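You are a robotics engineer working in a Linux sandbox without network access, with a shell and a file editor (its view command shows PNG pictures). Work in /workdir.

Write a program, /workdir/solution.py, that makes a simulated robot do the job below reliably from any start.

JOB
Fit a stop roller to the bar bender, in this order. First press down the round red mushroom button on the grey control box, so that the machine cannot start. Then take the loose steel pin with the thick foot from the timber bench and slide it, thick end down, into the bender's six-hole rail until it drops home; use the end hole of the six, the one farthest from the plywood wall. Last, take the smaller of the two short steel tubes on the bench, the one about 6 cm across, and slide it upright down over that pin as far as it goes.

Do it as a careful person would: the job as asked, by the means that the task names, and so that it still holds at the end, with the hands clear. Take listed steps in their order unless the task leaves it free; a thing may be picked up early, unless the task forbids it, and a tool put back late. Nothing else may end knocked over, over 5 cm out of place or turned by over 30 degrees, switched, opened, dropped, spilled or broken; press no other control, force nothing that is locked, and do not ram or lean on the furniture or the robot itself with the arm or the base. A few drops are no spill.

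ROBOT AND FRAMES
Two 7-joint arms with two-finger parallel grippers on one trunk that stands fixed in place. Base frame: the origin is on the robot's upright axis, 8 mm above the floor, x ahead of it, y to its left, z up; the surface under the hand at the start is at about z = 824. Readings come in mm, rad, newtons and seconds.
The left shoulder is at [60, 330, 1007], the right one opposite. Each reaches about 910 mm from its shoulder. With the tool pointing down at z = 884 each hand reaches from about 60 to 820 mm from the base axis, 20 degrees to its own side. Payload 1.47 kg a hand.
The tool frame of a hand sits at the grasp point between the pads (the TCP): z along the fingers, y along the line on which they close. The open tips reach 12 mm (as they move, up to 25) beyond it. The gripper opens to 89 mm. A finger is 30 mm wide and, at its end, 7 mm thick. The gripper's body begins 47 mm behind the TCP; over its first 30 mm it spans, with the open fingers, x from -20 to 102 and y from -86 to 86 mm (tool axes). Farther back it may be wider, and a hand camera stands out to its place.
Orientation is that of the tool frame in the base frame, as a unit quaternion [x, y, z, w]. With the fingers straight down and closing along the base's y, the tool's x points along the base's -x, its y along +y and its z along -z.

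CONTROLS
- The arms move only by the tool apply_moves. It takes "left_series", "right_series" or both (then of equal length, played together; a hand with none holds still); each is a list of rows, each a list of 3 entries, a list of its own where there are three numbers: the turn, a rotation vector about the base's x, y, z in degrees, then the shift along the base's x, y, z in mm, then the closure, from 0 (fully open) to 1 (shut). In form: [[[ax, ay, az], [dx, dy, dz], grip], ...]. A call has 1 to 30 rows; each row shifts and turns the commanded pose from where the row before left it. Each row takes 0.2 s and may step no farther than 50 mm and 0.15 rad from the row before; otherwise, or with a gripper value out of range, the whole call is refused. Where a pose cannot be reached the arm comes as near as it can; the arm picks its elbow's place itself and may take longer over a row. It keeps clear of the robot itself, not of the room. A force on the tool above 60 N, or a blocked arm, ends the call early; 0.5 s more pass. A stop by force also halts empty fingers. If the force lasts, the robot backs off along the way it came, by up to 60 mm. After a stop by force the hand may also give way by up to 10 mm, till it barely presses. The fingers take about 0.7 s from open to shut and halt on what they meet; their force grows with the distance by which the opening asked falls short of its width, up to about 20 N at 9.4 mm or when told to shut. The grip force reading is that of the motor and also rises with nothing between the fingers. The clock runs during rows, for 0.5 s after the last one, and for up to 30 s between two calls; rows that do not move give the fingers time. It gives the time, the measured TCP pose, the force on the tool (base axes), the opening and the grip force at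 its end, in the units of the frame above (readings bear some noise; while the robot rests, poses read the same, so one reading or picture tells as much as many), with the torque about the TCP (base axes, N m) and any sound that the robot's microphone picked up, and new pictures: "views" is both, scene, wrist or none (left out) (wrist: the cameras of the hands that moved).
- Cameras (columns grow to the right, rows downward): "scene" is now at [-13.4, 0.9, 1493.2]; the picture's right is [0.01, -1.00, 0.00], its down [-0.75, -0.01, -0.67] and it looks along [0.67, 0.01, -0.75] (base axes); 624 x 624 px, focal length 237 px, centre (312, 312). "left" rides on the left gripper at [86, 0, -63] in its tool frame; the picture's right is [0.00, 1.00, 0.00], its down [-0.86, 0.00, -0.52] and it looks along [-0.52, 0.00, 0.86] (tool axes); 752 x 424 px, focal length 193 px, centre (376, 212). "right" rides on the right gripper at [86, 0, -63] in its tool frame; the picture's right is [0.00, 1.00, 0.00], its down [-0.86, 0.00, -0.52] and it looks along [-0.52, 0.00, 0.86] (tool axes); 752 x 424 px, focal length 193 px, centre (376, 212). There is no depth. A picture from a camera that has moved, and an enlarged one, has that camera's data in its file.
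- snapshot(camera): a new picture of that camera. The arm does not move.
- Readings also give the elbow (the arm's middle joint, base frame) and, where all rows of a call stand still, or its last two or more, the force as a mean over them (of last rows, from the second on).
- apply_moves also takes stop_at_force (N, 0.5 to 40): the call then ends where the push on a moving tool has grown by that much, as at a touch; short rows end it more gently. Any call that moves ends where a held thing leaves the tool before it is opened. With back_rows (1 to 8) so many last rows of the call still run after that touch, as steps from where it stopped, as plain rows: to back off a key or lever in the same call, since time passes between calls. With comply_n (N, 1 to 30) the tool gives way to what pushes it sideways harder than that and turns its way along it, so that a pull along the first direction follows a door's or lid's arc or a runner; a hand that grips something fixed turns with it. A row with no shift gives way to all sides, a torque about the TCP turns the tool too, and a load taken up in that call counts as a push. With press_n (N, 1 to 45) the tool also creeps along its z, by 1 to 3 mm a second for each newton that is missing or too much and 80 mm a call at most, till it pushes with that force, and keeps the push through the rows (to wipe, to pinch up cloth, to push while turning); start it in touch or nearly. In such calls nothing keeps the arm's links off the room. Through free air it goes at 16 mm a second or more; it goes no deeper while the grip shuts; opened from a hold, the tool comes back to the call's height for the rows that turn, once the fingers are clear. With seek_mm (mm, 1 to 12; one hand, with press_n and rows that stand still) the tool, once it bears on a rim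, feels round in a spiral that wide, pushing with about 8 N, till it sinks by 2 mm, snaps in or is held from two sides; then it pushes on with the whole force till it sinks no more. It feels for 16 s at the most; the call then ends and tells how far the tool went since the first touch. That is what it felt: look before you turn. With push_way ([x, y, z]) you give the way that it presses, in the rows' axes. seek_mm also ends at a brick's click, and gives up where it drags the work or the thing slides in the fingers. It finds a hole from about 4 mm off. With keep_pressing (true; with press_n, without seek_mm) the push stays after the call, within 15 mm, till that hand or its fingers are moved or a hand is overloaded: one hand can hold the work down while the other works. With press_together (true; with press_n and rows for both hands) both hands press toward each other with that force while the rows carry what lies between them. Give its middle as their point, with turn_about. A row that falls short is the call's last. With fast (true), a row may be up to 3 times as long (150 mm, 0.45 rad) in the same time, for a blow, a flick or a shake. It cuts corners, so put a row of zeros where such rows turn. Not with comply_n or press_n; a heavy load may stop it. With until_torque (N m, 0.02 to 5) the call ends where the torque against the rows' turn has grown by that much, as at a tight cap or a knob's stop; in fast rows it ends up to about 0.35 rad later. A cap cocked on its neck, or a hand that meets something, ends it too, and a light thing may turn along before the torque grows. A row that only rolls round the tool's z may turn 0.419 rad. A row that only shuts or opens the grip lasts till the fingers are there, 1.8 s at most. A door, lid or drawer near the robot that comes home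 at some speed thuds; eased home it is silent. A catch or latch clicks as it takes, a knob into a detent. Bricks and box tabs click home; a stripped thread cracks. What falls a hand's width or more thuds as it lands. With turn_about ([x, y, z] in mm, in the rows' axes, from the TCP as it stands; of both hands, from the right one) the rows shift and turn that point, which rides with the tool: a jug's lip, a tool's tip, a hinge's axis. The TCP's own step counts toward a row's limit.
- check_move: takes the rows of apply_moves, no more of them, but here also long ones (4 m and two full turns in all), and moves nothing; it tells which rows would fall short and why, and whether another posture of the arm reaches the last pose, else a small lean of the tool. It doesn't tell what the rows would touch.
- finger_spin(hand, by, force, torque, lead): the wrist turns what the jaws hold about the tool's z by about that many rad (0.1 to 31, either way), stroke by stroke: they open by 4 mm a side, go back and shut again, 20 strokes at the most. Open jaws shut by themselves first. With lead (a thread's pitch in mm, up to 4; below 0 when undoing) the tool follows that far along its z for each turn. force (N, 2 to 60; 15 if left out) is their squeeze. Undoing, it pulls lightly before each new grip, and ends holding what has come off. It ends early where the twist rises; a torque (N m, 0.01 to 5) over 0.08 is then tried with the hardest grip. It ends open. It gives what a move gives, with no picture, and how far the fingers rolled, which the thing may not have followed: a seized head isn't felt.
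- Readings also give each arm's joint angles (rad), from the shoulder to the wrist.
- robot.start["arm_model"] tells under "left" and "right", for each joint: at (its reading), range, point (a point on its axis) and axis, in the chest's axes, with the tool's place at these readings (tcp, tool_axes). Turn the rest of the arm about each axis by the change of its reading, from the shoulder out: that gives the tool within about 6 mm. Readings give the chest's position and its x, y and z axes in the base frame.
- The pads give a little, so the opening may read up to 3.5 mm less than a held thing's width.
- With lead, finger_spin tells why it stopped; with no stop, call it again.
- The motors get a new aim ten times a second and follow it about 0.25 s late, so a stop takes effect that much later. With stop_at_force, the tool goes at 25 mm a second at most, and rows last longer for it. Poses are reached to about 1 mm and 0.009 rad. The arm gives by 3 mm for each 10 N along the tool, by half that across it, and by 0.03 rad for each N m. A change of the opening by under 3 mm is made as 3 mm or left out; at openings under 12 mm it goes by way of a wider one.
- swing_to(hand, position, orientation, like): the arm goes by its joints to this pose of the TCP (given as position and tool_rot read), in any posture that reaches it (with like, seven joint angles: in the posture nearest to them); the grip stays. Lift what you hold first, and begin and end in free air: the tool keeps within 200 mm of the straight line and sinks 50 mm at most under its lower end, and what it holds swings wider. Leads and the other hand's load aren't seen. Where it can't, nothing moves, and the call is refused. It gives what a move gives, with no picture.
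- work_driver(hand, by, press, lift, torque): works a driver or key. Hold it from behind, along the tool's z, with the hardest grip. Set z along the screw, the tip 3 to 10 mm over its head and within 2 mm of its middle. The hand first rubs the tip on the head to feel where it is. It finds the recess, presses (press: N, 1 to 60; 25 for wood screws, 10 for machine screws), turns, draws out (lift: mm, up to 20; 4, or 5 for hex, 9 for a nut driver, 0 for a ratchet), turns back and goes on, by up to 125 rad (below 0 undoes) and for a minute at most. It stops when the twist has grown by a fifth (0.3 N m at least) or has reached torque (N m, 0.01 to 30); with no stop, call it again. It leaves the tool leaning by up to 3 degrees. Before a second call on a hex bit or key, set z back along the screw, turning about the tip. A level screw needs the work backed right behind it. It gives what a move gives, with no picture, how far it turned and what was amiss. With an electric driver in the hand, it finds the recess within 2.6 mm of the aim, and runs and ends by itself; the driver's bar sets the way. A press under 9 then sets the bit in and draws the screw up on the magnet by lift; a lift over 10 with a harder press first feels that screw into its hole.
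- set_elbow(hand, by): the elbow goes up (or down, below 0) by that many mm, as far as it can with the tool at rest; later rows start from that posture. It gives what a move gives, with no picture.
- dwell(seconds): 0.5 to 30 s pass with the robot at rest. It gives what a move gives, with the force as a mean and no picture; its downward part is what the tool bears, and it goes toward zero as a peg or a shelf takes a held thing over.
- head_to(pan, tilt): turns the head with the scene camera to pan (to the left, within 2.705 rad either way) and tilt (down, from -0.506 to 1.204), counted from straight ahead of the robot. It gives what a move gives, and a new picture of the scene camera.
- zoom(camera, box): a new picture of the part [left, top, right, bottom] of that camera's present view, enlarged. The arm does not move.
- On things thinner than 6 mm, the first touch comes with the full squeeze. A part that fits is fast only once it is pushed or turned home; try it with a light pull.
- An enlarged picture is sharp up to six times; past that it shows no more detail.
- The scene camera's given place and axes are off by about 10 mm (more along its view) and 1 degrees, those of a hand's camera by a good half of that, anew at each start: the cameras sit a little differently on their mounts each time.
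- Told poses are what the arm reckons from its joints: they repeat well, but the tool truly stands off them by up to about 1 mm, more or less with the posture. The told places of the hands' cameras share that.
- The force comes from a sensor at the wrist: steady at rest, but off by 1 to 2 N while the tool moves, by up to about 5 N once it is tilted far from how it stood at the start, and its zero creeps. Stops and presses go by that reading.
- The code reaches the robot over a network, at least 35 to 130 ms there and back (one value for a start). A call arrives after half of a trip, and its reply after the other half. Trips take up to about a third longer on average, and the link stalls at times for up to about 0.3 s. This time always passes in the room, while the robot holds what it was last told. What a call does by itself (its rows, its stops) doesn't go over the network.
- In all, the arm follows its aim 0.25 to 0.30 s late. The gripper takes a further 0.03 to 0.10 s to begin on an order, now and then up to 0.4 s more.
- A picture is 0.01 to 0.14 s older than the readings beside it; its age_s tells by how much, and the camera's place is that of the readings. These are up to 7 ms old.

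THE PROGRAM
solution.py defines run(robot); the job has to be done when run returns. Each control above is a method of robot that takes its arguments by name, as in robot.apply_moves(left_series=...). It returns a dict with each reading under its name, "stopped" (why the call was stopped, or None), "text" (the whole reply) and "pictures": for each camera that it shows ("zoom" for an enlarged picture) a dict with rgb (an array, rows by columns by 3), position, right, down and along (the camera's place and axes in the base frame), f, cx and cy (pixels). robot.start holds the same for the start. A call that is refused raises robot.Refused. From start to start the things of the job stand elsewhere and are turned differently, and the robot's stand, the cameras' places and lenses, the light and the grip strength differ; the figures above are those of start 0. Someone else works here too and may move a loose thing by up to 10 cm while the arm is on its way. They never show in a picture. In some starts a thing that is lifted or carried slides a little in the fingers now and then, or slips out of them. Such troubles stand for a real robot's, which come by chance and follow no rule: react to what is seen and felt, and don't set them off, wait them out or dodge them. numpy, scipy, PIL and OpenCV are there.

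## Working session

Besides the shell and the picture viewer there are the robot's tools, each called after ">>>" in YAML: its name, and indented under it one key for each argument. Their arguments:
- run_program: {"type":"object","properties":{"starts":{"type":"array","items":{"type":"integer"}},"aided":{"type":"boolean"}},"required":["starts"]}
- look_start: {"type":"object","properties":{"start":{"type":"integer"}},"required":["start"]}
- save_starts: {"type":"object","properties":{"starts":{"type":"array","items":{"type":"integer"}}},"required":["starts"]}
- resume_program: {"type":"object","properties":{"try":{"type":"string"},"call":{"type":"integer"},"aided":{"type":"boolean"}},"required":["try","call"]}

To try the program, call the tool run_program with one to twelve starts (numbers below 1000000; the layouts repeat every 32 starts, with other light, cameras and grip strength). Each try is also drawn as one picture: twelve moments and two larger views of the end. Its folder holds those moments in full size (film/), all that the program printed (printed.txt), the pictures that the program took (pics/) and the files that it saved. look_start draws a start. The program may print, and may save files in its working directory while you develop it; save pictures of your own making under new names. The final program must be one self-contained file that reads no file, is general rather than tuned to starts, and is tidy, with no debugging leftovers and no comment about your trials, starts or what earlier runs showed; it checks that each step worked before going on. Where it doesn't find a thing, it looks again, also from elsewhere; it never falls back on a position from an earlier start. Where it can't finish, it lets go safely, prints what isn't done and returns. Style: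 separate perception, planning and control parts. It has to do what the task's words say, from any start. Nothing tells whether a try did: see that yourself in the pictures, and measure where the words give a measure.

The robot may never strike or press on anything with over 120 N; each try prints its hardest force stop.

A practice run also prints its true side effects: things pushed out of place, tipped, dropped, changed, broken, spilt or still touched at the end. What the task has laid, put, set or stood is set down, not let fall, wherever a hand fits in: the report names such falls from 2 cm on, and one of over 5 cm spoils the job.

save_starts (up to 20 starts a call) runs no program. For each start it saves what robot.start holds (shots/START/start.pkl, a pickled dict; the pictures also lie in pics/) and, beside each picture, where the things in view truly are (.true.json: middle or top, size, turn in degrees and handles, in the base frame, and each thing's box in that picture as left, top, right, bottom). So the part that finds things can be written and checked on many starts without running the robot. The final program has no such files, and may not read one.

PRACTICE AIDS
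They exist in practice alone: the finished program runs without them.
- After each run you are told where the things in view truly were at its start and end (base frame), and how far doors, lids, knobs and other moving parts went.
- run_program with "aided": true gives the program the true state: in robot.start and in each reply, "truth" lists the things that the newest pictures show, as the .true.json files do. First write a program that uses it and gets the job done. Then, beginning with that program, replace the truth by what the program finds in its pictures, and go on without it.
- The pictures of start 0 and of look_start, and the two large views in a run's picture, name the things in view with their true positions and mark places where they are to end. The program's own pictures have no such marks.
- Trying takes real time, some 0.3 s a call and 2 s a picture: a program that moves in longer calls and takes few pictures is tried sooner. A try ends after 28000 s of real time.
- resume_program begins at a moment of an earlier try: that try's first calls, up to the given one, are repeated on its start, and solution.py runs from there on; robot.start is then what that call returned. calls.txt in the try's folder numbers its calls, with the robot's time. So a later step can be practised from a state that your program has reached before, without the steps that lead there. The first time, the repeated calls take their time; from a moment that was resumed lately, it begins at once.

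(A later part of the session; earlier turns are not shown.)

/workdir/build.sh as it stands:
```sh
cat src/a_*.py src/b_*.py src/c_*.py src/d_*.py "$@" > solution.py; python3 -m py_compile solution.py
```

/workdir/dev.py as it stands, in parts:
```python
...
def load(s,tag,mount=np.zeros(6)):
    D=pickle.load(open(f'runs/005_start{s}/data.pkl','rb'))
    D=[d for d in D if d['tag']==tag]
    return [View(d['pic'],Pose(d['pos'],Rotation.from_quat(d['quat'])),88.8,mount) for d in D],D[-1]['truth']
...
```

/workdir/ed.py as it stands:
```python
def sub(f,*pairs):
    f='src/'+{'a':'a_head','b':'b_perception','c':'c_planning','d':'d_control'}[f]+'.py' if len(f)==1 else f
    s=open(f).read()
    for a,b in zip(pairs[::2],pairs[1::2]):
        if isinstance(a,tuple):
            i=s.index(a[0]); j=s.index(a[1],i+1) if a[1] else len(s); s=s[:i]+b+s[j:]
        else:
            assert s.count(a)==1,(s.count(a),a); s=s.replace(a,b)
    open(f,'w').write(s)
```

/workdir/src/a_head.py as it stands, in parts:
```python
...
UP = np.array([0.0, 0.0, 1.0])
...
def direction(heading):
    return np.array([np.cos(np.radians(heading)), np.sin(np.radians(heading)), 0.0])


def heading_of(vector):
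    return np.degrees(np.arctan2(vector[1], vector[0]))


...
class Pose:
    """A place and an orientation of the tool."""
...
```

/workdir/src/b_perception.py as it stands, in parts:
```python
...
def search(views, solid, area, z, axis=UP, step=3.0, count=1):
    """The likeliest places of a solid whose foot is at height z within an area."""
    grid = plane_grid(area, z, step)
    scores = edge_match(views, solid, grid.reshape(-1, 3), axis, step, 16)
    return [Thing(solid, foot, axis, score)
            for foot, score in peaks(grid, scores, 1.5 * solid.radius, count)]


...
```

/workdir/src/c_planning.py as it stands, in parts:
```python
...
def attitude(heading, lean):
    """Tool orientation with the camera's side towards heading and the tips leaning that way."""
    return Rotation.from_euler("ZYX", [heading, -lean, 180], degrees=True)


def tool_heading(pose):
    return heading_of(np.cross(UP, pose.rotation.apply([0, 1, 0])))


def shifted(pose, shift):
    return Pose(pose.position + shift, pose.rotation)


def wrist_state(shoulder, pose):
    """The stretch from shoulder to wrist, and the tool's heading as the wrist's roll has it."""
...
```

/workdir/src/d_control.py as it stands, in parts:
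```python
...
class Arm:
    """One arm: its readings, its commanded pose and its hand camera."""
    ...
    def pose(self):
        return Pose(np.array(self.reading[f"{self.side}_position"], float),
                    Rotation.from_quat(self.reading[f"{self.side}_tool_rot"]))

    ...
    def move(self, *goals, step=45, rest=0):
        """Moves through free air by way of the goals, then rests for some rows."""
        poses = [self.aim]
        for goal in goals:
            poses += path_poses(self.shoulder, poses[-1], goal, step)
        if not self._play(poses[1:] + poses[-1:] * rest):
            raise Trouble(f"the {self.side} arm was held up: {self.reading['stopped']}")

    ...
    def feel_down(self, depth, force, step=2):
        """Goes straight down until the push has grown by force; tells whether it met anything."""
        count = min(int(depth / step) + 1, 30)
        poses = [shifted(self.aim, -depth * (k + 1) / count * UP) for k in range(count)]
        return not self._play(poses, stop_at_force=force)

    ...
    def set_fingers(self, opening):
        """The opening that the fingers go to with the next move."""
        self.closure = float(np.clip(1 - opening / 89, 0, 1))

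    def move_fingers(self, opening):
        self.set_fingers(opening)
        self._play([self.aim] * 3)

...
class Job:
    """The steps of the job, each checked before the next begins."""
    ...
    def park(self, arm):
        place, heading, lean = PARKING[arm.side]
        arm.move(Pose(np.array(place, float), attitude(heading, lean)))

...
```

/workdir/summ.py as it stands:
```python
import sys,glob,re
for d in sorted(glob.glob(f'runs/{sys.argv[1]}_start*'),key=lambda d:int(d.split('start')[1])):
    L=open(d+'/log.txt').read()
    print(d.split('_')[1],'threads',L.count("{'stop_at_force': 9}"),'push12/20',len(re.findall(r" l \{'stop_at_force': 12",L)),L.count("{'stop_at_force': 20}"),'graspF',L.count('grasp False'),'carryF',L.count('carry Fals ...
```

```bash
cd /workdir && for s in 45 100 101; do grep -m1 -B2 "blocked\|passed its" runs/028_start$s/log.txt | cut -c1-100; done; grep -h "find_lying\|plan_cross\|plan_grasp" runs/028_start4[35]/log.txt | sed 's/top\[[^]]*\]//; s/ \+/ /g'| cut -c1-110; grep -h " r {" runs/028_start*/log.txt | cut -c1-95 | head -14;  python3 -c "
import pickle
s=pickle.load(open('shots/0/start.pkl','rb')); print(s['arm_model']['left']['range'])"; cat > exp7.py <<'E'

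def run(robot):
    job=Job(robot); arm=job.left; job.park(job.right)
    p=np.array([600,30,1000.]); rad=heading_of(p-arm.shoulder)
    for lean in (-25,55):
      for sg in (1,-1):
        arm.move(Pose(p,attitude(rad,10)))
        for roll in (150,165,179):
            g=Pose(p if lean<0 else p-150*direction(rad),attitude(rad+sg*roll,lean)); arm.move(g,rest=2)
            print(lean,sg*roll,np.round(wrist_state(arm.shoulder,g)[:2]),arm.pose.position-g.position,round(np.degrees((arm.pose.rotation*g.rotation.inv()).magnitude()),1),arm.reading['left_joint angles'][4:],arm.reading['left_elbow'])
E
sh build.sh devwrap.py exp7.py
```

```text
16 49.3 r  [754.6, -255.0, 991.7] F [0.2, -0.3, 0.2] w 0.0
17 51.6 r {'stop_at_force': 3} [755.0, -254.2, 978.7] F [0.5, -0.3, 0.9] w 0.0 stopped in row 9 (rig
18 53.8 r {'stop_at_force': 12} [754.3, -254.4, 970.9] F [-0.1, -0.6, 1.0] w 0.0 heard: click stops 
35 88.3 l  [531.5, 8.7, 939.6] F [-0.9, 0.1, -13.5] w 40.0
36 89.9 l {'stop_at_force': 3} [531.2, 8.5, 934.8] F [-0.7, -0.1, -12.2] w 40.0 stopped in row 5 (le
37 93.4 l  [488.8, -48.8, 919.9] F [-0.7, -0.3, -7.3] w 40.0 stops so far: 1 stopped in row 11 (left
35 84.5 l  [493.0, 49.7, 924.6] F [-0.1, 0.5, -13.9] w 39.9
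36 86.0 l {'stop_at_force': 3} [492.2, 49.1, 920.2] F [-0.4, -0.1, -12.3] w 39.9 stopped in row 4 (l
37 89.0 l  [555.2, 90.6, 905.7] F [0.0, 0.6, -9.0] w 39.9 stops so far: 1, the hardest at 62 N stopp
 = plan_grasp <pose [659.3 147.4 920.5] h-42 l25> <pin foot[659.3 147.4 825. ] ax[ 0 0 100] D47.9 s0.46>
 = find_lying <pin foot[476.8 124.4 849.1] ax[ 86 -51 0] D48.3 s0.48>
 = plan_grasp <pose [557.8 76.6 857. ] h-31 l-10> <pin foot[476.8 124.4 849.1] ax[ 86 -51 0] D48.3 s0.48>
 = plan_crossing 842.0 <pose [458.9 112.2 937.9] h-42 l79>
 = plan_grasp <pose [465.5 106.2 919.1] h-42 l25> <pin foot[465.5 106.2 825. ] ax[ 0 0 100] D48.3 s0.40>
 = plan_crossing 842.0 <pose [492.9 170.3 936.7] h-42 l25>
 = plan_grasp <pose [621. 32.2 865.7] h-42 l25> <tube foot[621. 32.2 825. ] ax[ 0 0 100] D61.9 s0.57>
 = find_lying <tube foot[598.7 53. 856. ] ax[-96 29 0] D62.0 s0.51>
 = plan_grasp <pose [550.4 -59.6 926.1] h-38 l25> <pin foot[550.4 -59.6 831. ] ax[ 0 0 100] D47.6 s0.42>
 = find_lying <pin foot[539.4 49.6 855. ] ax[ 96 -30 0] D48.0 s0.61>
17 51.2 r {'stop_at_force': 3} [760.8, -290.3, 989.0] F [-0.2, -0.1, 1.2] w 0.0 stopped in row 
18 54.0 r {'stop_at_force': 12} [760.3, -289.9, 981.0] F [-1.1, -0.3, 3.0] w 0.0 heard: click s
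20 57.7 r {'stop_at_force': 3} [761.4, -290.2, 981.3] F [0.1, -0.2, 1.1] w 0.0 stopped in row 1
17 50.8 r {'stop_at_force': 3} [715.9, -290.5, 966.3] F [-0.1, 0.3, 0.8] w 0.0 heard: click sto
18 52.8 r {'stop_at_force': 12} [715.4, -290.4, 966.2] F [-0.5, 0.3, 0.9] w 0.0 stopped in row 
20 55.5 r {'stop_at_force': 3} [717.6, -290.2, 966.1] F [-0.5, 0.0, 0.6] w 0.0 stopped in row 5
17 49.7 r {'stop_at_force': 3} [741.5, -255.2, 974.5] F [-2.7, -1.6, -0.7] w 0.0 stopped in row
18 52.6 r {'stop_at_force': 12} [741.1, -255.3, 967.0] F [-2.7, -1.7, -0.5] w 0.0 heard: click 
20 56.1 r {'stop_at_force': 3} [742.2, -254.1, 966.9] F [-2.4, -1.6, -0.8] w 0.0 stopped in row
17 51.6 r {'stop_at_force': 3} [755.0, -254.2, 978.7] F [0.5, -0.3, 0.9] w 0.0 stopped in row 9
18 53.8 r {'stop_at_force': 12} [754.3, -254.4, 970.9] F [-0.1, -0.6, 1.0] w 0.0 heard: click s
20 57.5 r {'stop_at_force': 3} [755.8, -254.8, 970.6] F [0.7, -0.4, 0.9] w 0.0 stops so far: 1,
[[-3.05433, 3.05433], [-2.02458, 2.05949], [-3.05433, 3.05433], [-0.05236, 3.15905], [-3.05433, 3.05433], [-1.65806, 3.10669], [-3.05433, 3.05433]]
```

>>> run_program:
  starts: [45]
  aided: true

```text
start 45: the program ran to its end; ended at 81 s after 25 calls; force stops 0; side effects: none; picture: runs/029_start45/film.png
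truly, at the start (base frame, mm): emergency stop middle [764.0, -254.0, 941.0], slid to 0.0 (shut 0.0, open 8.0); spare stop pin middle [551.0, -59.0, 891.0], turned 69.0 degrees; first pin rail hole top [522.0, 376.0, 799.0], turned 6.0 degrees; small roller bush middle [426.0, -100.0, 861.0], turned 138.0 degrees
truly, at the end (base frame, mm): emergency stop middle [764.0, -254.0, 941.0], slid to 0.0 (shut 0.0, open 8.0); spare stop pin middle [551.0, -59.0, 891.0], turned 69.0 degrees; first pin rail hole top [522.0, 376.0, 799.0], turned 6.0 degrees; small roller bush middle [426.0, -100.0, 861.0], turned 138.0 degrees; mains isolator middle [746.0, -75.0, 928.0], turned to 0.0 degrees (shut 0.0, open 90.0); thin feed roller middle [736.0, 252.0, 828.0], turned to 0.0 degrees (shut 0.0, open 360.0); bend angle dial middle [755.0, -165.0, 928.0], turned to 50.0 degrees (shut 0.0, open 100.0); return key middle [700.0, -261.0, 923.0], slid to -0.0 (shut 0.0, open 5.0)
truly, parts that move: emergency stop slides from 0 (shut) to 8 (open) mm: 0 at the start, 0 to 0 on the way, 0 at the end; mains isolator turns from 0 (shut) to 90 (open) degrees: 0 at the start, 0 to 0 on the way, 0 at the end; bend angle dial turns from 0 (shut) to 100 (open) degrees: 50 at the start, 50 to 50 on the way, 50 at the end; thin feed roller turns from 0 (shut) to 360 (open) degrees: 0 at the start, 0 to 0 on the way, 0 at the end; return key slides from 0 (shut) to 5 (open) mm: -0 at the start, -0 to -0 on the way, -0 at the end
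-25 150 [497. 144.] [0.  0.  0.5] 0.1 [0.497, 0.82, 2.253] [156.0, 254.9, 1279.0]
-25 165 [485. 162.] [-0.4  0.3  0.2] 0.4 [0.368, 0.695, 2.608] [143.9, 255.9, 1283.0]
-25 179 [481. 179.] [-0.2  0.1  0.3] 0.2 [0.218, 0.658, 2.971] [139.0, 252.0, 1283.1]
-25 -150 [ 497. -144.] [-0.2  0.4  0.6] 0.3 [-0.396, 0.791, -2.313] [162.9, 274.0, 1281.0]
-25 -165 [ 485. -162.] [-0.2  0.4  0.2] 0.5 [-0.272, 0.686, -2.669] [159.0, 283.1, 1284.0]
-25 -179 [ 481. -179.] [-0.2  0.   0.5] 0.3 [-0.106, 0.641, -3.049] [159.0, 289.9, 1285.1]
55 150 [630. 159.] [0.3 0.4 0. ] 0.2 [-0.171, 2.285, 2.501] [235.0, 144.0, 1160.8]
55 165 [650. 170.] [-0.2  0.5 -0.1] 0.2 [0.033, 2.585, 2.698] [291.2, 164.0, 1093.0]
55 179 [657. 179.] [-3.3  2.6 -1.6] 9.2 [0.099, 2.595, 2.793] [295.0, 171.0, 1096.1]
55 -150 [ 630. -159.] [-0.4  0.7  0.4] 0.4 [0.319, 2.313, -2.62] [302.1, 260.9, 1166.1]
55 -165 [ 650. -170.] [-1.   0.7 -0.1] 0.3 [0.134, 2.611, -2.768] [324.1, 218.0, 1085.9]
55 -179 [ 657. -179.] [-1.3  0.7 -0.1] 13.7 [0.112, 2.59, -2.777] [323.0, 219.9, 1094.0]
```

```bash
cd /workdir && python3 - <<'E'
from ed import sub
sub('c',"abs(roll) < 160","abs(roll) < 176",
'''            strain = max(wrist_state(shoulder, above)[0] - 590, 0)
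''','''            stretch, roll, _ = wrist_state(shoulder, above)
            strain = max(stretch - 590, 0) + 8 * max(abs(roll) - 150, 0)
''',"(10, thing, 180, 55)","(10, thing, 180, 55), (20, thing, 0, 0)")
E
cat > exp6.py <<'E'

import re
def run(robot):
    robot.start.setdefault('arm_model',{s:{'point':[[60,330*g,0]]} for s,g in (('left',1),('right',-1))})
    arm=Arm(robot,'right'); arm.closure=1
    t=arm.pose; button=t.position+t.rotation.apply([-13,0,24.5]); h=tool_heading(t)
    arm.move(shifted(t,30*UP))
    for lean,step in TRIALS:
      out=[]
      for k in range(N):
        rot=attitude(h,lean); touch=Pose(button-rot.apply([-13,0,24.5]),rot)
        arm.set_fingers(0); arm.move(shifted(touch,25*UP),rest=4); arm.move(shifted(touch,(4+0.37*k)*UP),rest=2)
        arm.feel_down(59,40,step); x=arm.reading['text']
        m=re.search(r'limit at (\d+)',x); out.append((m.group(1) if m else '-')+('' if 'click' in x else '?'))
        g=Pose(button+[-3,0,-10],attitude(h,20))
        arm.move(shifted(touch,25*UP)); arm.set_fingers(70); arm.move(shifted(g,50*UP),rest=3); arm.move(shifted(g,10*UP),step=10,rest=1); arm.feel_down(10,8)
        arm.move_fingers(0)
        try: arm.move(shifted(g,50*UP),step=3,rest=1)
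        except Trouble: pass
        if 'click' not in arm.reading['text']: out.append('noreset')
        arm.move_fingers(70); arm.move(shifted(g,65*UP),rest=1)
        if out.count('noreset')>1: return print(out)
      print(lean,step,*out)
TRIALS=((20,2),(45,2),(60,2)); N=10
E
sh build.sh devwrap.py exp6.py
```

```text
(no output)
```

>>> resume_program:
  try: "025_start75"
  call: 22

```text
start 75: the program ran to its end; ended at 113 s after 23 calls; force stops 1, the hardest at 94 N; side effects: none; picture: runs/030_start75/film.png
truly, at the start (base frame, mm): emergency stop middle [749.0, -254.0, 936.0], slid to 0.0 (shut 0.0, open 8.0); spare stop pin middle [659.0, 147.0, 886.0], turned -108.0 degrees; first pin rail hole top [541.0, 388.0, 794.0], turned 3.0 degrees; small roller bush middle [621.0, 32.0, 855.0], turned 35.0 degrees
truly, at the end (base frame, mm): emergency stop middle [749.0, -254.0, 928.0], slid to 8.0 (shut 0.0, open 8.0); spare stop pin middle [659.0, 147.0, 886.0], turned -108.0 degrees; small roller bush middle [621.0, 32.0, 855.0], turned 35.0 degrees; return key middle [684.0, -257.0, 918.0], slid to -0.0 (shut 0.0, open 5.0); bend angle dial middle [745.0, -164.0, 923.0], turned to 50.0 degrees (shut 0.0, open 100.0); mains isolator middle [740.0, -74.0, 923.0], turned to 0.0 degrees (shut 0.0, open 90.0); tape measure middle [697.0, -407.0, 858.0], turned 23.0 degrees; thick straight bar inner bend middle [900.0, -255.0, 831.0], turned to 0.0 degrees (shut 0.0, open 50.0); thick straight bar middle bend middle [901.0, -276.0, 831.0], turned to 0.0 degrees (shut 0.0, open 50.0); thick straight bar outer bend middle [902.0, -297.0, 831.0], turned to 0.0 degrees (shut 0.0, open 50.0); thick straight bar inner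 bend middle [939.0, -245.0, 831.0], turned to 0.0 degrees (shut 0.0, open 50.0); thick straight bar middle bend middle [940.0, -266.0, 831.0], turned to 0.0 degrees (shut 0.0, open 50.0); thick straight bar middle [893.0, -120.0, 831.0], turned 3.0 degrees; thick straight bar outer bend middle [941.0, -287.0, 831.0], turned to 0.0 degrees (shut 0.0, open 50.0); marker pen middle [780.0, -462.0, 835.0], turned 71.0 degrees; folding rule middle [855.0, -458.0, 844.0], turned 93.0 degrees
truly, parts that move: emergency stop slides from 0 (shut) to 8 (open) mm: 0 at the start, 0 to 8 on the way, 8 at the end; return key slides from 0 (shut) to 5 (open) mm: -0 at the start, -0 to -0 on the way, -0 at the end; bend angle dial turns from 0 (shut) to 100 (open) degrees: 50 at the start, 50 to 50 on the way, 50 at the end; mains isolator turns from 0 (shut) to 90 (open) degrees: 0 at the start, 0 to 0 on the way, 0 at the end; thick straight bar inner bend turns from 0 (shut) to 50 (open) degrees: 0 at the start, 0 to 0 on the way, 0 at the end; thick straight bar middle bend turns from 0 (shut) to 50 (open) degrees: 0 at the start, 0 to 0 on the way, 0 at the end; thick straight bar outer bend turns from 0 (shut) to 50 (open) degrees: 0 at the start, 0 to 0 on the way, 0 at the end; thick straight bar inner bend turns from 0 (shut) to 50 (open) degrees: 0 at the start, 0 to 0 on the way, 0 at the end
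['94', 'noreset', '-?', 'noreset']
```

```bash
cd /workdir && grep -h "^1[78] " runs/028_start45/log.txt runs/024_start45/log.txt | cut -c1-260; grep -h find_controls runs/028_start45/log.txt; cat > exp6.py <<'E'

import re
def run(robot):
    robot.start.setdefault('arm_model',{s:{'point':[[60,330*g,0]]} for s,g in (('left',1),('right',-1))})
    arm=Arm(robot,'right'); arm.closure=1
    t=arm.pose; button=t.position+t.rotation.apply([-13,0,24.5]); h=tool_heading(t)
    rot=attitude(h,LEAN); touch=Pose(button-rot.apply([-13,0,24.5]),rot)
    arm.move(shifted(t,20*UP),shifted(touch,20*UP),shifted(touch,(4+2*np.random.rand())*UP),rest=2)
    arm.feel_down(59,40,2); print([l[:90] for l in arm.reading['text'].split('\n') if l.startswith(('stopped','heard'))])
    arm.move(shifted(touch,60*UP),Pose(np.array([330.,-600,1180]),attitude(-100,30)))
    robot.head_to(pan=2.5,tilt=0)
LEAN=45
E
sh build.sh devwrap.py exp6.py
```

```text
17 51.6 r {'stop_at_force': 3} [755.0, -254.2, 978.7] F [0.5, -0.3, 0.9] w 0.0 stopped in row 9 (right hand): touch
18 53.8 r {'stop_at_force': 12} [754.3, -254.4, 970.9] F [-0.1, -0.6, 1.0] w 0.0 heard: click stops so far: 1, the hardest at 60 N stopped in row 8 (right hand): the force on the tool passed its limit at 60 N (the readings are from after the stop); the command
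17 52.9 r {'stop_at_force': 3} [767.4, -253.5, 979.2] F [0.1, -0.1, 1.0] w 0.0 stopped in row 10 (right hand): touch
18 55.8 r {'stop_at_force': 12} [766.7, -253.4, 971.2] F [-0.1, -0.4, 1.0] w 0.0 heard: click stopped in row 12 (right hand): touch
  = find_controls [ 763.4 -253.5  952.6] [-0.2  1.   0. ]
```

>>> resume_program:
  try: "025_start75"
  call: 22

```text
start 75: the program ran to its end; ended at 75 s after 4 calls; force stops 0; side effects: none; picture: runs/031_start75/film.png
truly, at the start (base frame, mm): emergency stop middle [749.0, -254.0, 936.0], slid to 0.0 (shut 0.0, open 8.0); spare stop pin middle [659.0, 147.0, 886.0], turned -108.0 degrees; first pin rail hole top [541.0, 388.0, 794.0], turned 3.0 degrees; small roller bush middle [621.0, 32.0, 855.0], turned 35.0 degrees
truly, at the end (base frame, mm): spare stop pin middle [659.0, 147.0, 886.0], turned -108.0 degrees; small roller bush middle [621.0, 32.0, 855.0], turned 35.0 degrees
truly, parts that move: emergency stop slides from 0 (shut) to 8 (open) mm: 0 at the start, 0 to 8 on the way, 8 at the end; return key slides from 0 (shut) to 5 (open) mm: -0 at the start, -0 to -0 on the way, -0 at the end; bend angle dial turns from 0 (shut) to 100 (open) degrees: 50 at the start, 50 to 50 on the way, 50 at the end; mains isolator turns from 0 (shut) to 90 (open) degrees: 0 at the start, 0 to 0 on the way, 0 at the end; thick straight bar inner bend turns from 0 (shut) to 50 (open) degrees: 0 at the start, 0 to 0 on the way, 0 at the end; thick straight bar middle bend turns from 0 (shut) to 50 (open) degrees: 0 at the start, 0 to 0 on the way, 0 at the end; thick straight bar outer bend turns from 0 (shut) to 50 (open) degrees: 0 at the start, 0 to 0 on the way, 0 at the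 end; thick straight bar inner bend turns from 0 (shut) to 50 (open) degrees: 0 at the start, 0 to 0 on the way, 0 at the end
['heard: click', 'stopped in row 27 (right hand): the force on the tool changed by as much as was asked; the']
```

>>> resume_program:
  try: "028_start45"
  call: 17

```text
start 45: the program ran to its end; ended at 63 s after 4 calls; force stops 1, the hardest at 60 N; side effects: none; picture: runs/032_start45/film.png
truly, at the start (base frame, mm): emergency stop middle [764.0, -254.0, 941.0], slid to 0.0 (shut 0.0, open 8.0); spare stop pin middle [551.0, -59.0, 891.0], turned 69.0 degrees; first pin rail hole top [522.0, 376.0, 799.0], turned 6.0 degrees; small roller bush middle [426.0, -100.0, 861.0], turned 138.0 degrees
truly, at the end (base frame, mm): spare stop pin middle [551.0, -59.0, 891.0], turned 69.0 degrees; small roller bush middle [426.0, -100.0, 861.0], turned 138.0 degrees
truly, parts that move: emergency stop slides from 0 (shut) to 8 (open) mm: 0 at the start, 0 to 8 on the way, 8 at the end; mains isolator turns from 0 (shut) to 90 (open) degrees: 0 at the start, 0 to 0 on the way, 0 at the end; return key slides from 0 (shut) to 5 (open) mm: -0 at the start, -0 to -0 on the way, -0 at the end; bend angle dial turns from 0 (shut) to 100 (open) degrees: 50 at the start, 50 to 50 on the way, 50 at the end; large open stirrup leg turns from 0 (shut) to 50 (open) degrees: 0 at the start, 0 to 0 on the way, 0 at the end; large open stirrup leg turns from 0 (shut) to 50 (open) degrees: 0 at the start, 0 to 0 on the way, 0 at the end; rusty large open stirrup leg turns from 0 (shut) to 50 (open) degrees: 0 at the start, 0 to 0 on the way, 0 at the end; large open stirrup leg turns from 0 (shut) to 50 (open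) degrees: -0 at the start, -0 to -0 on the way, -0 at the end
['heard: click', 'stopped in row 11 (right hand): the force on the tool passed its limit at 60 N (the readin']
```

```bash
cd /workdir && sh build.sh devwrap.py
```

```text
(no output)
```

>>> run_program:
  starts: [14,96,97,98,99,100,101,102,103,104,105,106]
  aided: true

```text
start 14: the program ran to its end; ended at 332 s after 179 calls; force stops 1, the hardest at 88 N; side effects: none; picture: runs/033_start14/film.png
truly, at the start (base frame, mm): emergency stop middle [691.0, -315.0, 935.0], slid to 0.0 (shut 0.0, open 8.0); spare stop pin middle [508.0, 145.0, 885.0], turned -177.0 degrees; first pin rail hole top [533.0, 341.0, 793.0], turned -1.0 degrees; small roller bush middle [423.0, -207.0, 854.0], turned 29.0 degrees; return key middle [626.0, -313.0, 917.0], slid to -0.0 (shut 0.0, open 5.0)
truly, at the end (base frame, mm): emergency stop middle [691.0, -315.0, 927.0], slid to 8.0 (shut 0.0, open 8.0); spare stop pin middle [534.0, 342.0, 853.0], turned -173.0 degrees; first pin rail hole top [533.0, 341.0, 793.0], turned -1.0 degrees; small roller bush middle [452.0, -23.0, 854.0], turned 29.0 degrees; large open stirrup leg middle [405.0, 522.0, 884.0], turned to 0.0 degrees (shut 0.0, open 50.0)
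truly, parts that move: emergency stop slides from 0 (shut) to 8 (open) mm: 0 at the start, 0 to 8 on the way, 8 at the end; return key slides from 0 (shut) to 5 (open) mm: -0 at the start, -0 to -0 on the way, -0 at the end; mains isolator turns from 0 (shut) to 90 (open) degrees: 0 at the start, 0 to 0 on the way, 0 at the end; bend angle dial turns from 0 (shut) to 100 (open) degrees: 50 at the start, 50 to 50 on the way, 50 at the end; large open stirrup leg turns from 0 (shut) to 50 (open) degrees: 0 at the start, 0 to 0 on the way, 0 at the end; large open stirrup leg turns from 0 (shut) to 50 (open) degrees: 0 at the start, 0 to 0 on the way, 0 at the end; rusty large open stirrup leg turns from 0 (shut) to 50 (open) degrees: 0 at the start, 0 to 0 on the way, 0 at the end; large open stirrup leg turns from 0 (shut) to 50 (open) degrees: -0 at the start, -0 to -0 on the way, -0 at the end
The pin is home, 50 mm down.
The tube slid in the fingers; taking it afresh.
Not done: fit the tube (the tube would not slide down under a firm push).

start 96: the program ran to its end; ended at 194 s after 89 calls; force stops 0; side effects: none; picture: runs/033_start96/film.png
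truly, at the start (base frame, mm): emergency stop middle [709.0, -284.0, 934.0], slid to 0.0 (shut 0.0, open 8.0); spare stop pin middle [473.0, -70.0, 883.0], turned -52.0 degrees; first pin rail hole top [491.0, 355.0, 792.0], turned 4.0 degrees; small roller bush middle [349.0, -87.0, 852.0], turned -23.0 degrees; return key middle [644.0, -288.0, 916.0], slid to -0.0 (shut 0.0, open 5.0)
truly, at the end (base frame, mm): emergency stop middle [709.0, -284.0, 926.0], slid to 8.0 (shut 0.0, open 8.0); spare stop pin middle [492.0, 355.0, 851.0], turned -51.0 degrees; first pin rail hole top [491.0, 355.0, 792.0], turned 4.0 degrees; small roller bush middle [492.0, 355.0, 878.0], turned -23.0 degrees
truly, parts that move: emergency stop slides from 0 (shut) to 8 (open) mm: 0 at the start, 0 to 8 on the way, 8 at the end; return key slides from 0 (shut) to 5 (open) mm: -0 at the start, -0 to -0 on the way, -0 at the end; mains isolator turns from 0 (shut) to 90 (open) degrees: 0 at the start, 0 to 0 on the way, 0 at the end; bend angle dial turns from 0 (shut) to 100 (open) degrees: 50 at the start, 50 to 50 on the way, 50 at the end; large open stirrup leg turns from 0 (shut) to 50 (open) degrees: 0 at the start, 0 to 0 on the way, 0 at the end; large open stirrup leg turns from 0 (shut) to 50 (open) degrees: 0 at the start, 0 to 0 on the way, 0 at the end; rusty large open stirrup leg turns from 0 (shut) to 50 (open) degrees: 0 at the start, 0 to 0 on the way, 0 at the end; large open stirrup leg turns from 0 (shut) to 50 (open) degrees: -0 at the start, -0 to -0 on the way, -0 at the end
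The pin is home, 52 mm down.
The tube is home, 61 mm down.

start 97: the program ran to its end; ended at 175 s after 80 calls; force stops 0; side effects: none; picture: runs/033_start97/film.png
truly, at the start (base frame, mm): emergency stop middle [634.0, -410.0, 946.0], slid to 0.0 (shut 0.0, open 8.0); spare stop pin middle [578.0, -18.0, 896.0], turned 144.0 degrees; first pin rail hole top [529.0, 257.0, 804.0], turned -6.0 degrees; small roller bush middle [536.0, -178.0, 866.0], turned -31.0 degrees; return key middle [569.0, -403.0, 928.0], slid to -0.0 (shut 0.0, open 5.0)
truly, at the end (base frame, mm): emergency stop middle [634.0, -410.0, 938.0], slid to 8.0 (shut 0.0, open 8.0); spare stop pin middle [529.0, 256.0, 864.0], turned 144.0 degrees; first pin rail hole top [529.0, 257.0, 804.0], turned -6.0 degrees; small roller bush middle [529.0, 256.0, 892.0], turned -30.0 degrees; large open stirrup leg middle [416.0, 447.0, 895.0], turned to 0.0 degrees (shut 0.0, open 50.0); tape measure middle [558.0, -553.0, 868.0], turned 14.0 degrees; large open stirrup leg middle [416.0, 448.0, 883.0], turned to 0.0 degrees (shut 0.0, open 50.0); rusty large open stirrup leg middle [416.0, 446.0, 871.0], turned to 0.0 degrees (shut 0.0, open 50.0); return key middle [569.0, -403.0, 928.0], slid to -0.0 (shut 0.0, open 5.0); large open stirrup leg middle [416.0, 449.0, 859.0], turned to -0.0 degrees (shut 0.0, open 50.0); thin straight rod middle [502.0, -790.0, 839.0], turned -6.0 degrees; lump of scale middle [401.0, 414.0, 793.0], turned -30.0 degrees; rusty thin straight rod middle [537.0, -799.0, 839.0], turned -6.0 degrees
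truly, parts that move: emergency stop slides from 0 (shut) to 8 (open) mm: 0 at the start, 0 to 8 on the way, 8 at the end; return key slides from 0 (shut) to 5 (open) mm: -0 at the start, -0 to -0 on the way, -0 at the end; mains isolator turns from 0 (shut) to 90 (open) degrees: 0 at the start, 0 to 0 on the way, 0 at the end; bend angle dial turns from 0 (shut) to 100 (open) degrees: 50 at the start, 50 to 50 on the way, 50 at the end; thin feed roller turns from 0 (shut) to 360 (open) degrees: 0 at the start, 0 to 0 on the way, 0 at the end; large open stirrup leg turns from 0 (shut) to 50 (open) degrees: 0 at the start, 0 to 0 on the way, 0 at the end; large open stirrup leg turns from 0 (shut) to 50 (open) degrees: 0 at the start, 0 to 0 on the way, 0 at the end; rusty large open stirrup leg turns from 0 (shut) to 50 (open) degrees: 0 at the start, 0 to 0 on the way, 0 at the end
The pin is home, 49 mm down.
The tube is home, 61 mm down.

start 98: the program ran to its end; ended at 192 s after 86 calls; force stops 1, the hardest at 70 N; side effects: none; picture: runs/033_start98/film.png
truly, at the start (base frame, mm): emergency stop middle [712.0, -277.0, 937.0], slid to 0.0 (shut 0.0, open 8.0); spare stop pin middle [376.0, 98.0, 887.0], turned 140.0 degrees; first pin rail hole top [511.0, 368.0, 795.0], turned 2.0 degrees; small roller bush middle [488.0, -189.0, 854.0], turned 20.0 degrees; return key middle [647.0, -279.0, 919.0], slid to -0.0 (shut 0.0, open 5.0)
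truly, at the end (base frame, mm): emergency stop middle [712.0, -277.0, 929.0], slid to 8.0 (shut 0.0, open 8.0); spare stop pin middle [512.0, 368.0, 855.0], turned 141.0 degrees; first pin rail hole top [511.0, 368.0, 795.0], turned 2.0 degrees; small roller bush middle [512.0, 368.0, 880.0], turned 20.0 degrees
truly, parts that move: emergency stop slides from 0 (shut) to 8 (open) mm: 0 at the start, 0 to 8 on the way, 8 at the end; return key slides from 0 (shut) to 5 (open) mm: -0 at the start, -0 to -0 on the way, -0 at the end; mains isolator turns from 0 (shut) to 90 (open) degrees: 0 at the start, 0 to 0 on the way, 0 at the end; bend angle dial turns from 0 (shut) to 100 (open) degrees: 50 at the start, 50 to 50 on the way, 50 at the end; large open stirrup leg turns from 0 (shut) to 50 (open) degrees: 0 at the start, 0 to 0 on the way, 0 at the end; large open stirrup leg turns from 0 (shut) to 50 (open) degrees: 0 at the start, 0 to 0 on the way, 0 at the end; rusty large open stirrup leg turns from 0 (shut) to 50 (open) degrees: 0 at the start, 0 to 0 on the way, 0 at the end; large open stirrup leg turns from 0 (shut) to 50 (open) degrees: -0 at the start, -0 to -0 on the way, -0 at the end
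The pin is home, 51 mm down.
The tube is home, 62 mm down.

start 99: the program ran to its end; ended at 218 s after 114 calls; force stops 0; side effects: none; picture: runs/033_start99/film.png
truly, at the start (base frame, mm): emergency stop middle [737.0, -328.0, 951.0], slid to 0.0 (shut 0.0, open 8.0); spare stop pin middle [388.0, 105.0, 900.0], turned 3.0 degrees; first pin rail hole top [534.0, 315.0, 808.0], turned 2.0 degrees; small roller bush middle [556.0, -136.0, 870.0], turned -16.0 degrees
truly, at the end (base frame, mm): emergency stop middle [737.0, -328.0, 943.0], slid to 8.0 (shut 0.0, open 8.0); spare stop pin middle [535.0, 316.0, 868.0], turned 3.0 degrees; first pin rail hole top [534.0, 315.0, 808.0], turned 2.0 degrees; small roller bush middle [534.0, 316.0, 896.0], turned -16.0 degrees; large open stirrup leg middle [394.0, 487.0, 900.0], turned to 0.0 degrees (shut 0.0, open 50.0); large open stirrup leg middle [394.0, 488.0, 888.0], turned to 0.0 degrees (shut 0.0, open 50.0); rusty large open stirrup leg middle [394.0, 486.0, 876.0], turned to 0.0 degrees (shut 0.0, open 50.0); large open stirrup leg middle [394.0, 489.0, 864.0], turned to -0.0 degrees (shut 0.0, open 50.0)
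truly, parts that move: emergency stop slides from 0 (shut) to 8 (open) mm: 0 at the start, 0 to 8 on the way, 8 at the end; mains isolator turns from 0 (shut) to 90 (open) degrees: 0 at the start, 0 to 0 on the way, 0 at the end; bend angle dial turns from 0 (shut) to 100 (open) degrees: 50 at the start, 50 to 50 on the way, 50 at the end; return key slides from 0 (shut) to 5 (open) mm: -0 at the start, -0 to -0 on the way, -0 at the end; large open stirrup leg turns from 0 (shut) to 50 (open) degrees: 0 at the start, 0 to 0 on the way, 0 at the end; large open stirrup leg turns from 0 (shut) to 50 (open) degrees: 0 at the start, 0 to 0 on the way, 0 at the end; rusty large open stirrup leg turns from 0 (shut) to 50 (open) degrees: 0 at the start, 0 to 0 on the way, 0 at the end; large open stirrup leg turns from 0 (shut) to 50 (open) degrees: -0 at the start, -0 to -0 on the way, -0 at the end
The pin is home, 50 mm down.
The tube slid in the fingers; taking it afresh.
The tube is home, 62 mm down.

start 100: the program ran to its end; ended at 184 s after 81 calls; force stops 0; side effects: none; picture: runs/033_start100/film.png
truly, at the start (base frame, mm): emergency stop middle [770.0, -291.0, 950.0], slid to 0.0 (shut 0.0, open 8.0); spare stop pin middle [658.0, -7.0, 900.0], turned -55.0 degrees; first pin rail hole top [529.0, 340.0, 808.0], turned 6.0 degrees; small roller bush middle [426.0, -148.0, 867.0], turned -104.0 degrees
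truly, at the end (base frame, mm): emergency stop middle [770.0, -291.0, 942.0], slid to 8.0 (shut 0.0, open 8.0); spare stop pin middle [529.0, 339.0, 868.0], turned -55.0 degrees; first pin rail hole top [529.0, 340.0, 808.0], turned 6.0 degrees; small roller bush middle [530.0, 340.0, 893.0], turned -104.0 degrees; large open stirrup leg middle [378.0, 503.0, 897.0], turned to 0.0 degrees (shut 0.0, open 50.0); large open stirrup leg middle [378.0, 504.0, 885.0], turned to 0.0 degrees (shut 0.0, open 50.0); rusty large open stirrup leg middle [379.0, 502.0, 873.0], turned to 0.0 degrees (shut 0.0, open 50.0); large open stirrup leg middle [379.0, 505.0, 861.0], turned to -0.0 degrees (shut 0.0, open 50.0)
truly, parts that move: emergency stop slides from 0 (shut) to 8 (open) mm: 0 at the start, 0 to 8 on the way, 8 at the end; mains isolator turns from 0 (shut) to 90 (open) degrees: 0 at the start, 0 to 0 on the way, 0 at the end; bend angle dial turns from 0 (shut) to 100 (open) degrees: 50 at the start, 50 to 50 on the way, 50 at the end; return key slides from 0 (shut) to 5 (open) mm: -0 at the start, -0 to -0 on the way, -0 at the end; large open stirrup leg turns from 0 (shut) to 50 (open) degrees: 0 at the start, 0 to 0 on the way, 0 at the end; large open stirrup leg turns from 0 (shut) to 50 (open) degrees: 0 at the start, 0 to 0 on the way, 0 at the end; rusty large open stirrup leg turns from 0 (shut) to 50 (open) degrees: 0 at the start, 0 to 0 on the way, 0 at the end; large open stirrup leg turns from 0 (shut) to 50 (open) degrees: -0 at the start, -0 to -0 on the way, -0 at the end
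The pin is home, 50 mm down.
The tube is home, 62 mm down.

start 101: the program ran to its end; ended at 176 s after 80 calls; force stops 0; side effects: none; picture: runs/033_start101/film.png
truly, at the start (base frame, mm): emergency stop middle [727.0, -289.0, 936.0], slid to 0.0 (shut 0.0, open 8.0); spare stop pin middle [679.0, 10.0, 886.0], turned 121.0 degrees; first pin rail hole top [512.0, 350.0, 794.0], turned 4.0 degrees; small roller bush middle [442.0, -113.0, 853.0], turned -69.0 degrees
truly, at the end (base frame, mm): emergency stop middle [727.0, -289.0, 928.0], slid to 8.0 (shut 0.0, open 8.0); spare stop pin middle [511.0, 350.0, 854.0], turned 119.0 degrees; first pin rail hole top [512.0, 350.0, 794.0], turned 4.0 degrees; small roller bush middle [511.0, 350.0, 879.0], turned -69.0 degrees; large open stirrup leg middle [368.0, 519.0, 885.0], turned to 0.0 degrees (shut 0.0, open 50.0)
truly, parts that move: emergency stop slides from 0 (shut) to 8 (open) mm: 0 at the start, 0 to 8 on the way, 8 at the end; mains isolator turns from 0 (shut) to 90 (open) degrees: 0 at the start, 0 to 0 on the way, 0 at the end; bend angle dial turns from 0 (shut) to 100 (open) degrees: 50 at the start, 50 to 50 on the way, 50 at the end; return key slides from 0 (shut) to 5 (open) mm: -0 at the start, -0 to -0 on the way, -0 at the end; large open stirrup leg turns from 0 (shut) to 50 (open) degrees: 0 at the start, 0 to 0 on the way, 0 at the end; large open stirrup leg turns from 0 (shut) to 50 (open) degrees: 0 at the start, 0 to 0 on the way, 0 at the end; rusty large open stirrup leg turns from 0 (shut) to 50 (open) degrees: 0 at the start, 0 to 0 on the way, 0 at the end; large open stirrup leg turns from 0 (shut) to 50 (open) degrees: -0 at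 the start, -0 to -0 on the way, 0 at the end
The pin is home, 50 mm down.
The tube is home, 61 mm down.

start 102: the program ran to its end; ended at 185 s after 83 calls; force stops 1, the hardest at 60 N; side effects: none; picture: runs/033_start102/film.png
truly, at the start (base frame, mm): emergency stop middle [674.0, -308.0, 946.0], slid to 0.0 (shut 0.0, open 8.0); spare stop pin middle [639.0, -28.0, 896.0], turned -31.0 degrees; first pin rail hole top [464.0, 334.0, 804.0], turned 3.0 degrees; small roller bush middle [456.0, -198.0, 863.0], turned -137.0 degrees; return key middle [610.0, -311.0, 928.0], slid to -0.0 (shut 0.0, open 5.0)
truly, at the end (base frame, mm): emergency stop middle [674.0, -308.0, 938.0], slid to 8.0 (shut 0.0, open 8.0); spare stop pin middle [464.0, 334.0, 864.0], turned -2.0 degrees; first pin rail hole top [464.0, 334.0, 804.0], turned 3.0 degrees; small roller bush middle [463.0, 333.0, 889.0], turned -137.0 degrees; thin feed roller middle [672.0, 199.0, 833.0], turned to 0.0 degrees (shut 0.0, open 360.0); large open stirrup leg middle [321.0, 504.0, 895.0], turned to 0.0 degrees (shut 0.0, open 50.0); large open stirrup leg middle [321.0, 505.0, 883.0], turned to 0.0 degrees (shut 0.0, open 50.0); mains isolator middle [665.0, -128.0, 933.0], turned to 0.0 degrees (shut 0.0, open 90.0); rusty large open stirrup leg middle [322.0, 503.0, 871.0], turned to 0.0 degrees (shut 0.0, open 50.0)
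truly, parts that move: emergency stop slides from 0 (shut) to 8 (open) mm: 0 at the start, 0 to 8 on the way, 8 at the end; return key slides from 0 (shut) to 5 (open) mm: -0 at the start, -0 to -0 on the way, -0 at the end; mains isolator turns from 0 (shut) to 90 (open) degrees: 0 at the start, 0 to 0 on the way, 0 at the end; bend angle dial turns from 0 (shut) to 100 (open) degrees: 50 at the start, 50 to 50 on the way, 50 at the end; large open stirrup leg turns from 0 (shut) to 50 (open) degrees: 0 at the start, 0 to 0 on the way, 0 at the end; large open stirrup leg turns from 0 (shut) to 50 (open) degrees: 0 at the start, 0 to 0 on the way, 0 at the end; rusty large open stirrup leg turns from 0 (shut) to 50 (open) degrees: 0 at the start, 0 to 0 on the way, 0 at the end; large open stirrup leg turns from 0 (shut) to 50 (open) degrees: -0 at the start, -0 to -0 on the way, -0 at the end
The pin is home, 50 mm down.
The tube is home, 61 mm down.

start 103: the program ran to its end; ended at 174 s after 82 calls; force stops 0; side effects: none; picture: runs/033_start103/film.png
truly, at the start (base frame, mm): emergency stop middle [668.0, -288.0, 941.0], slid to 0.0 (shut 0.0, open 8.0); spare stop pin middle [356.0, 141.0, 891.0], turned 89.0 degrees; first pin rail hole top [455.0, 353.0, 799.0], turned 3.0 degrees; small roller bush middle [424.0, -210.0, 860.0], turned -120.0 degrees
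truly, at the end (base frame, mm): emergency stop middle [668.0, -288.0, 933.0], slid to 8.0 (shut 0.0, open 8.0); spare stop pin middle [456.0, 353.0, 859.0], turned 115.0 degrees; first pin rail hole top [455.0, 353.0, 799.0], turned 3.0 degrees; small roller bush middle [456.0, 353.0, 886.0], turned -119.0 degrees; thin feed roller middle [664.0, 219.0, 828.0], turned to 0.0 degrees (shut 0.0, open 360.0); mains isolator middle [658.0, -108.0, 928.0], turned to 0.0 degrees (shut 0.0, open 90.0); thin straight rod middle [602.0, -683.0, 834.0], turned 3.0 degrees
truly, parts that move: emergency stop slides from 0 (shut) to 8 (open) mm: 0 at the start, 0 to 8 on the way, 8 at the end; mains isolator turns from 0 (shut) to 90 (open) degrees: 0 at the start, 0 to 0 on the way, 0 at the end; bend angle dial turns from 0 (shut) to 100 (open) degrees: 50 at the start, 50 to 50 on the way, 50 at the end; return key slides from 0 (shut) to 5 (open) mm: -0 at the start, -0 to -0 on the way, -0 at the end; large open stirrup leg turns from 0 (shut) to 50 (open) degrees: -0 at the start, -0 to -0 on the way, -0 at the end; thin feed roller turns from 0 (shut) to 360 (open) degrees: 0 at the start, 0 to 0 on the way, 0 at the end; large open stirrup leg turns from 0 (shut) to 50 (open) degrees: 0 at the start, 0 to 0 on the way, 0 at the end; rusty large open stirrup leg turns from 0 (shut) to 50 (open) degrees: 0 at the start, 0 to 0 on the way, 0 at the end
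The pin is home, 50 mm down.
The tube is home, 63 mm down.

start 104: the program ran to its end; ended at 172 s after 81 calls; force stops 0; side effects: none; picture: runs/033_start104/film.png
truly, at the start (base frame, mm): emergency stop middle [721.0, -200.0, 939.0], slid to 0.0 (shut 0.0, open 8.0); spare stop pin middle [505.0, 86.0, 889.0], turned -33.0 degrees; first pin rail hole top [476.0, 429.0, 797.0], turned 6.0 degrees; small roller bush middle [434.0, -12.0, 856.0], turned -73.0 degrees
truly, at the end (base frame, mm): emergency stop middle [721.0, -200.0, 931.0], slid to 8.0 (shut 0.0, open 8.0); spare stop pin middle [477.0, 430.0, 857.0], turned -34.0 degrees; first pin rail hole top [476.0, 429.0, 797.0], turned 6.0 degrees; small roller bush middle [477.0, 429.0, 882.0], turned -73.0 degrees; mains isolator middle [702.0, -21.0, 926.0], turned to 0.0 degrees (shut 0.0, open 90.0)
truly, parts that move: emergency stop slides from 0 (shut) to 8 (open) mm: 0 at the start, 0 to 8 on the way, 8 at the end; return key slides from 0 (shut) to 5 (open) mm: -0 at the start, -0 to -0 on the way, -0 at the end; mains isolator turns from 0 (shut) to 90 (open) degrees: 0 at the start, 0 to 0 on the way, 0 at the end; bend angle dial turns from 0 (shut) to 100 (open) degrees: 50 at the start, 50 to 50 on the way, 50 at the end; thin feed roller turns from 0 (shut) to 360 (open) degrees: 0 at the start, 0 to 0 on the way, 0 at the end; large open stirrup leg turns from 0 (shut) to 50 (open) degrees: 0 at the start, 0 to 0 on the way, 0 at the end; run pedal turns from 0 (shut) to 12 (open) degrees: -0 at the start, -0 to -0 on the way, -0 at the end; large open stirrup leg turns from 0 (shut) to 50 (open) degrees: 0 at the start, 0 to 0 on the way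, 0 at the end
The pin is home, 49 mm down.
The tube is home, 60 mm down.

start 105: the program ran to its end; ended at 216 s after 112 calls; force stops 0; side effects: none; picture: runs/033_start105/film.png
truly, at the start (base frame, mm): emergency stop middle [734.0, -283.0, 939.0], slid to 0.0 (shut 0.0, open 8.0); spare stop pin middle [589.0, 5.0, 889.0], turned 88.0 degrees; small roller bush middle [437.0, -60.0, 857.0], turned -5.0 degrees
truly, at the end (base frame, mm): emergency stop middle [734.0, -283.0, 931.0], slid to 8.0 (shut 0.0, open 8.0); spare stop pin middle [485.0, 344.0, 857.0], turned 90.0 degrees; first pin rail hole top [485.0, 345.0, 797.0], turned 7.0 degrees; small roller bush middle [486.0, 345.0, 883.0], turned -3.0 degrees; large open stirrup leg middle [332.0, 506.0, 888.0], turned to 0.0 degrees (shut 0.0, open 50.0); large open stirrup leg middle [332.0, 507.0, 876.0], turned to 0.0 degrees (shut 0.0, open 50.0); thin feed roller middle [700.0, 223.0, 826.0], turned to 0.0 degrees (shut 0.0, open 360.0)
truly, parts that move: emergency stop slides from 0 (shut) to 8 (open) mm: 0 at the start, 0 to 8 on the way, 8 at the end; mains isolator turns from 0 (shut) to 90 (open) degrees: 0 at the start, 0 to 0 on the way, 0 at the end; bend angle dial turns from 0 (shut) to 100 (open) degrees: 50 at the start, 50 to 50 on the way, 50 at the end; return key slides from 0 (shut) to 5 (open) mm: -0 at the start, -0 to -0 on the way, -0 at the end; large open stirrup leg turns from 0 (shut) to 50 (open) degrees: 0 at the start, 0 to 0 on the way, 0 at the end; large open stirrup leg turns from 0 (shut) to 50 (open) degrees: -0 at the start, -0 to -0 on the way, 0 at the end; rusty large open stirrup leg turns from 0 (shut) to 50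 (open) degrees: 0 at the start, 0 to 0 on the way, 0 at the end; large open stirrup leg turns from 0 (shut) to 50 (open) degrees: -0 at the start, -0 to -0 on the way, -0 at the end
The pin is home, 48 mm down.
The tube slid in the fingers; taking it afresh.
The tube is home, 62 mm down.

start 106: the program ran to its end; ended at 182 s after 83 calls; force stops 0; side effects: none; picture: runs/033_start106/film.png
truly, at the start (base frame, mm): emergency stop middle [731.0, -262.0, 943.0], slid to 0.0 (shut 0.0, open 8.0); spare stop pin middle [367.0, 166.0, 893.0], turned -136.0 degrees; first pin rail hole top [543.0, 386.0, 801.0], turned 1.0 degrees; small roller bush middle [462.0, -28.0, 862.0], turned -126.0 degrees; return key middle [666.0, -263.0, 925.0], slid to -0.0 (shut 0.0, open 5.0)
truly, at the end (base frame, mm): emergency stop middle [731.0, -262.0, 935.0], slid to 8.0 (shut 0.0, open 8.0); spare stop pin middle [544.0, 387.0, 861.0], turned -110.0 degrees; first pin rail hole top [543.0, 386.0, 801.0], turned 1.0 degrees; small roller bush middle [543.0, 386.0, 888.0], turned -126.0 degrees
truly, parts that move: emergency stop slides from 0 (shut) to 8 (open) mm: 0 at the start, 0 to 8 on the way, 8 at the end; return key slides from 0 (shut) to 5 (open) mm: -0 at the start, -0 to -0 on the way, -0 at the end; mains isolator turns from 0 (shut) to 90 (open) degrees: 0 at the start, 0 to 0 on the way, 0 at the end; bend angle dial turns from 0 (shut) to 100 (open) degrees: 50 at the start, 50 to 50 on the way, 50 at the end; large open stirrup leg turns from 0 (shut) to 50 (open) degrees: 0 at the start, 0 to 0 on the way, 0 at the end; large open stirrup leg turns from 0 (shut) to 50 (open) degrees: -0 at the start, -0 to -0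 on the way, -0 at the end; rusty large open stirrup leg turns from 0 (shut) to 50 (open) degrees: 0 at the start, 0 to 0 on the way, 0 at the end; large open stirrup leg turns from 0 (shut) to 50 (open) degrees: -0 at the start, -0 to -0 on the way, -0 at the end
The pin is home, 51 mm down.
The tube is home, 63 mm down.
```

```bash
cd /workdir && python3 summ.py 033 | cut -c1-90; python3 - <<'E'
import glob,re
for d in sorted(glob.glob('runs/0*/log.txt')):
    L=open(d).read()
    m=re.search(r"plan_press <pose \[([^\]]*)\] h-?\d+ l(-?\d+)",L)
    c=re.search(r" r \{'stop_at_force': (\d+)\}.*heard: click.*row (\d+).*",L)
    if m and c:
        k=re.search(r'limit at (\d+)',c.group(0))
        if int(c.group(1))>12 or k: print(d[5:-8],'x',m.group(1).split()[0],'lean',m.group(2),'f',c.group(1),'row',c.group(2),k and k.group(1))
E
```

```text
start14 threads 7 push12/20 6 6 graspF 1 carryF 1 left 0 lost 0 | P 50  Not done: fit the 
start96 threads 2 push12/20 0 0 graspF 1 carryF 0 left 0 lost 0 | P 52  T 61  
start97 threads 2 push12/20 0 0 graspF 0 carryF 0 left 0 lost 0 | P 49  T 61  
start98 threads 2 push12/20 0 0 graspF 0 carryF 0 left 0 lost 0 | P 51  T 62  
start99 threads 2 push12/20 0 0 graspF 1 carryF 1 left 0 lost 0 | P 50  T 62  
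start100 threads 2 push12/20 0 0 graspF 0 carryF 0 left 0 lost 0 | P 50  T 62  
start101 threads 2 push12/20 0 0 graspF 0 carryF 0 left 0 lost 0 | P 50  T 61  
start102 threads 2 push12/20 0 0 graspF 0 carryF 0 left 0 lost 0 | P 50  T 61  
start103 threads 2 push12/20 0 0 graspF 0 carryF 0 left 0 lost 0 | P 50  T 63  
start104 threads 2 push12/20 1 0 graspF 0 carryF 0 left 0 lost 0 | P 49  T 60  
start105 threads 2 push12/20 0 0 graspF 1 carryF 1 left 0 lost 0 | P 48  T 62  
start106 threads 2 push12/20 0 0 graspF 0 carryF 0 left 0 lost 0 | P 51  T 63  
006_start14 x 690.3 lean 0 f 40 row 21 None
007_start14 x 690.4 lean 0 f 40 row 8 81
019_start13 x 768.6 lean 20 f 40 row 25 None
019_start33 x 632.9 lean 0 f 24 row 15 None
019_start35 x 740.1 lean 20 f 24 row 17 None
019_start36 x 771.7 lean 20 f 24 row 17 None
021_start70 x 674.6 lean 0 f 24 row 15 None
025_start75 x 753.4 lean 20 f 40 row 19 85
028_start45 x 755.3 lean 45 f 12 row 8 60
033_start102 x 666.7 lean 45 f 24 row 10 60
033_start106 x 723.1 lean 45 f 24 row 16 None
033_start14 x 682.1 lean 45 f 40 row 15 88
033_start98 x 703.6 lean 45 f 40 row 16 70
033_start99 x 729. lean 45 f 24 row 16 None
```

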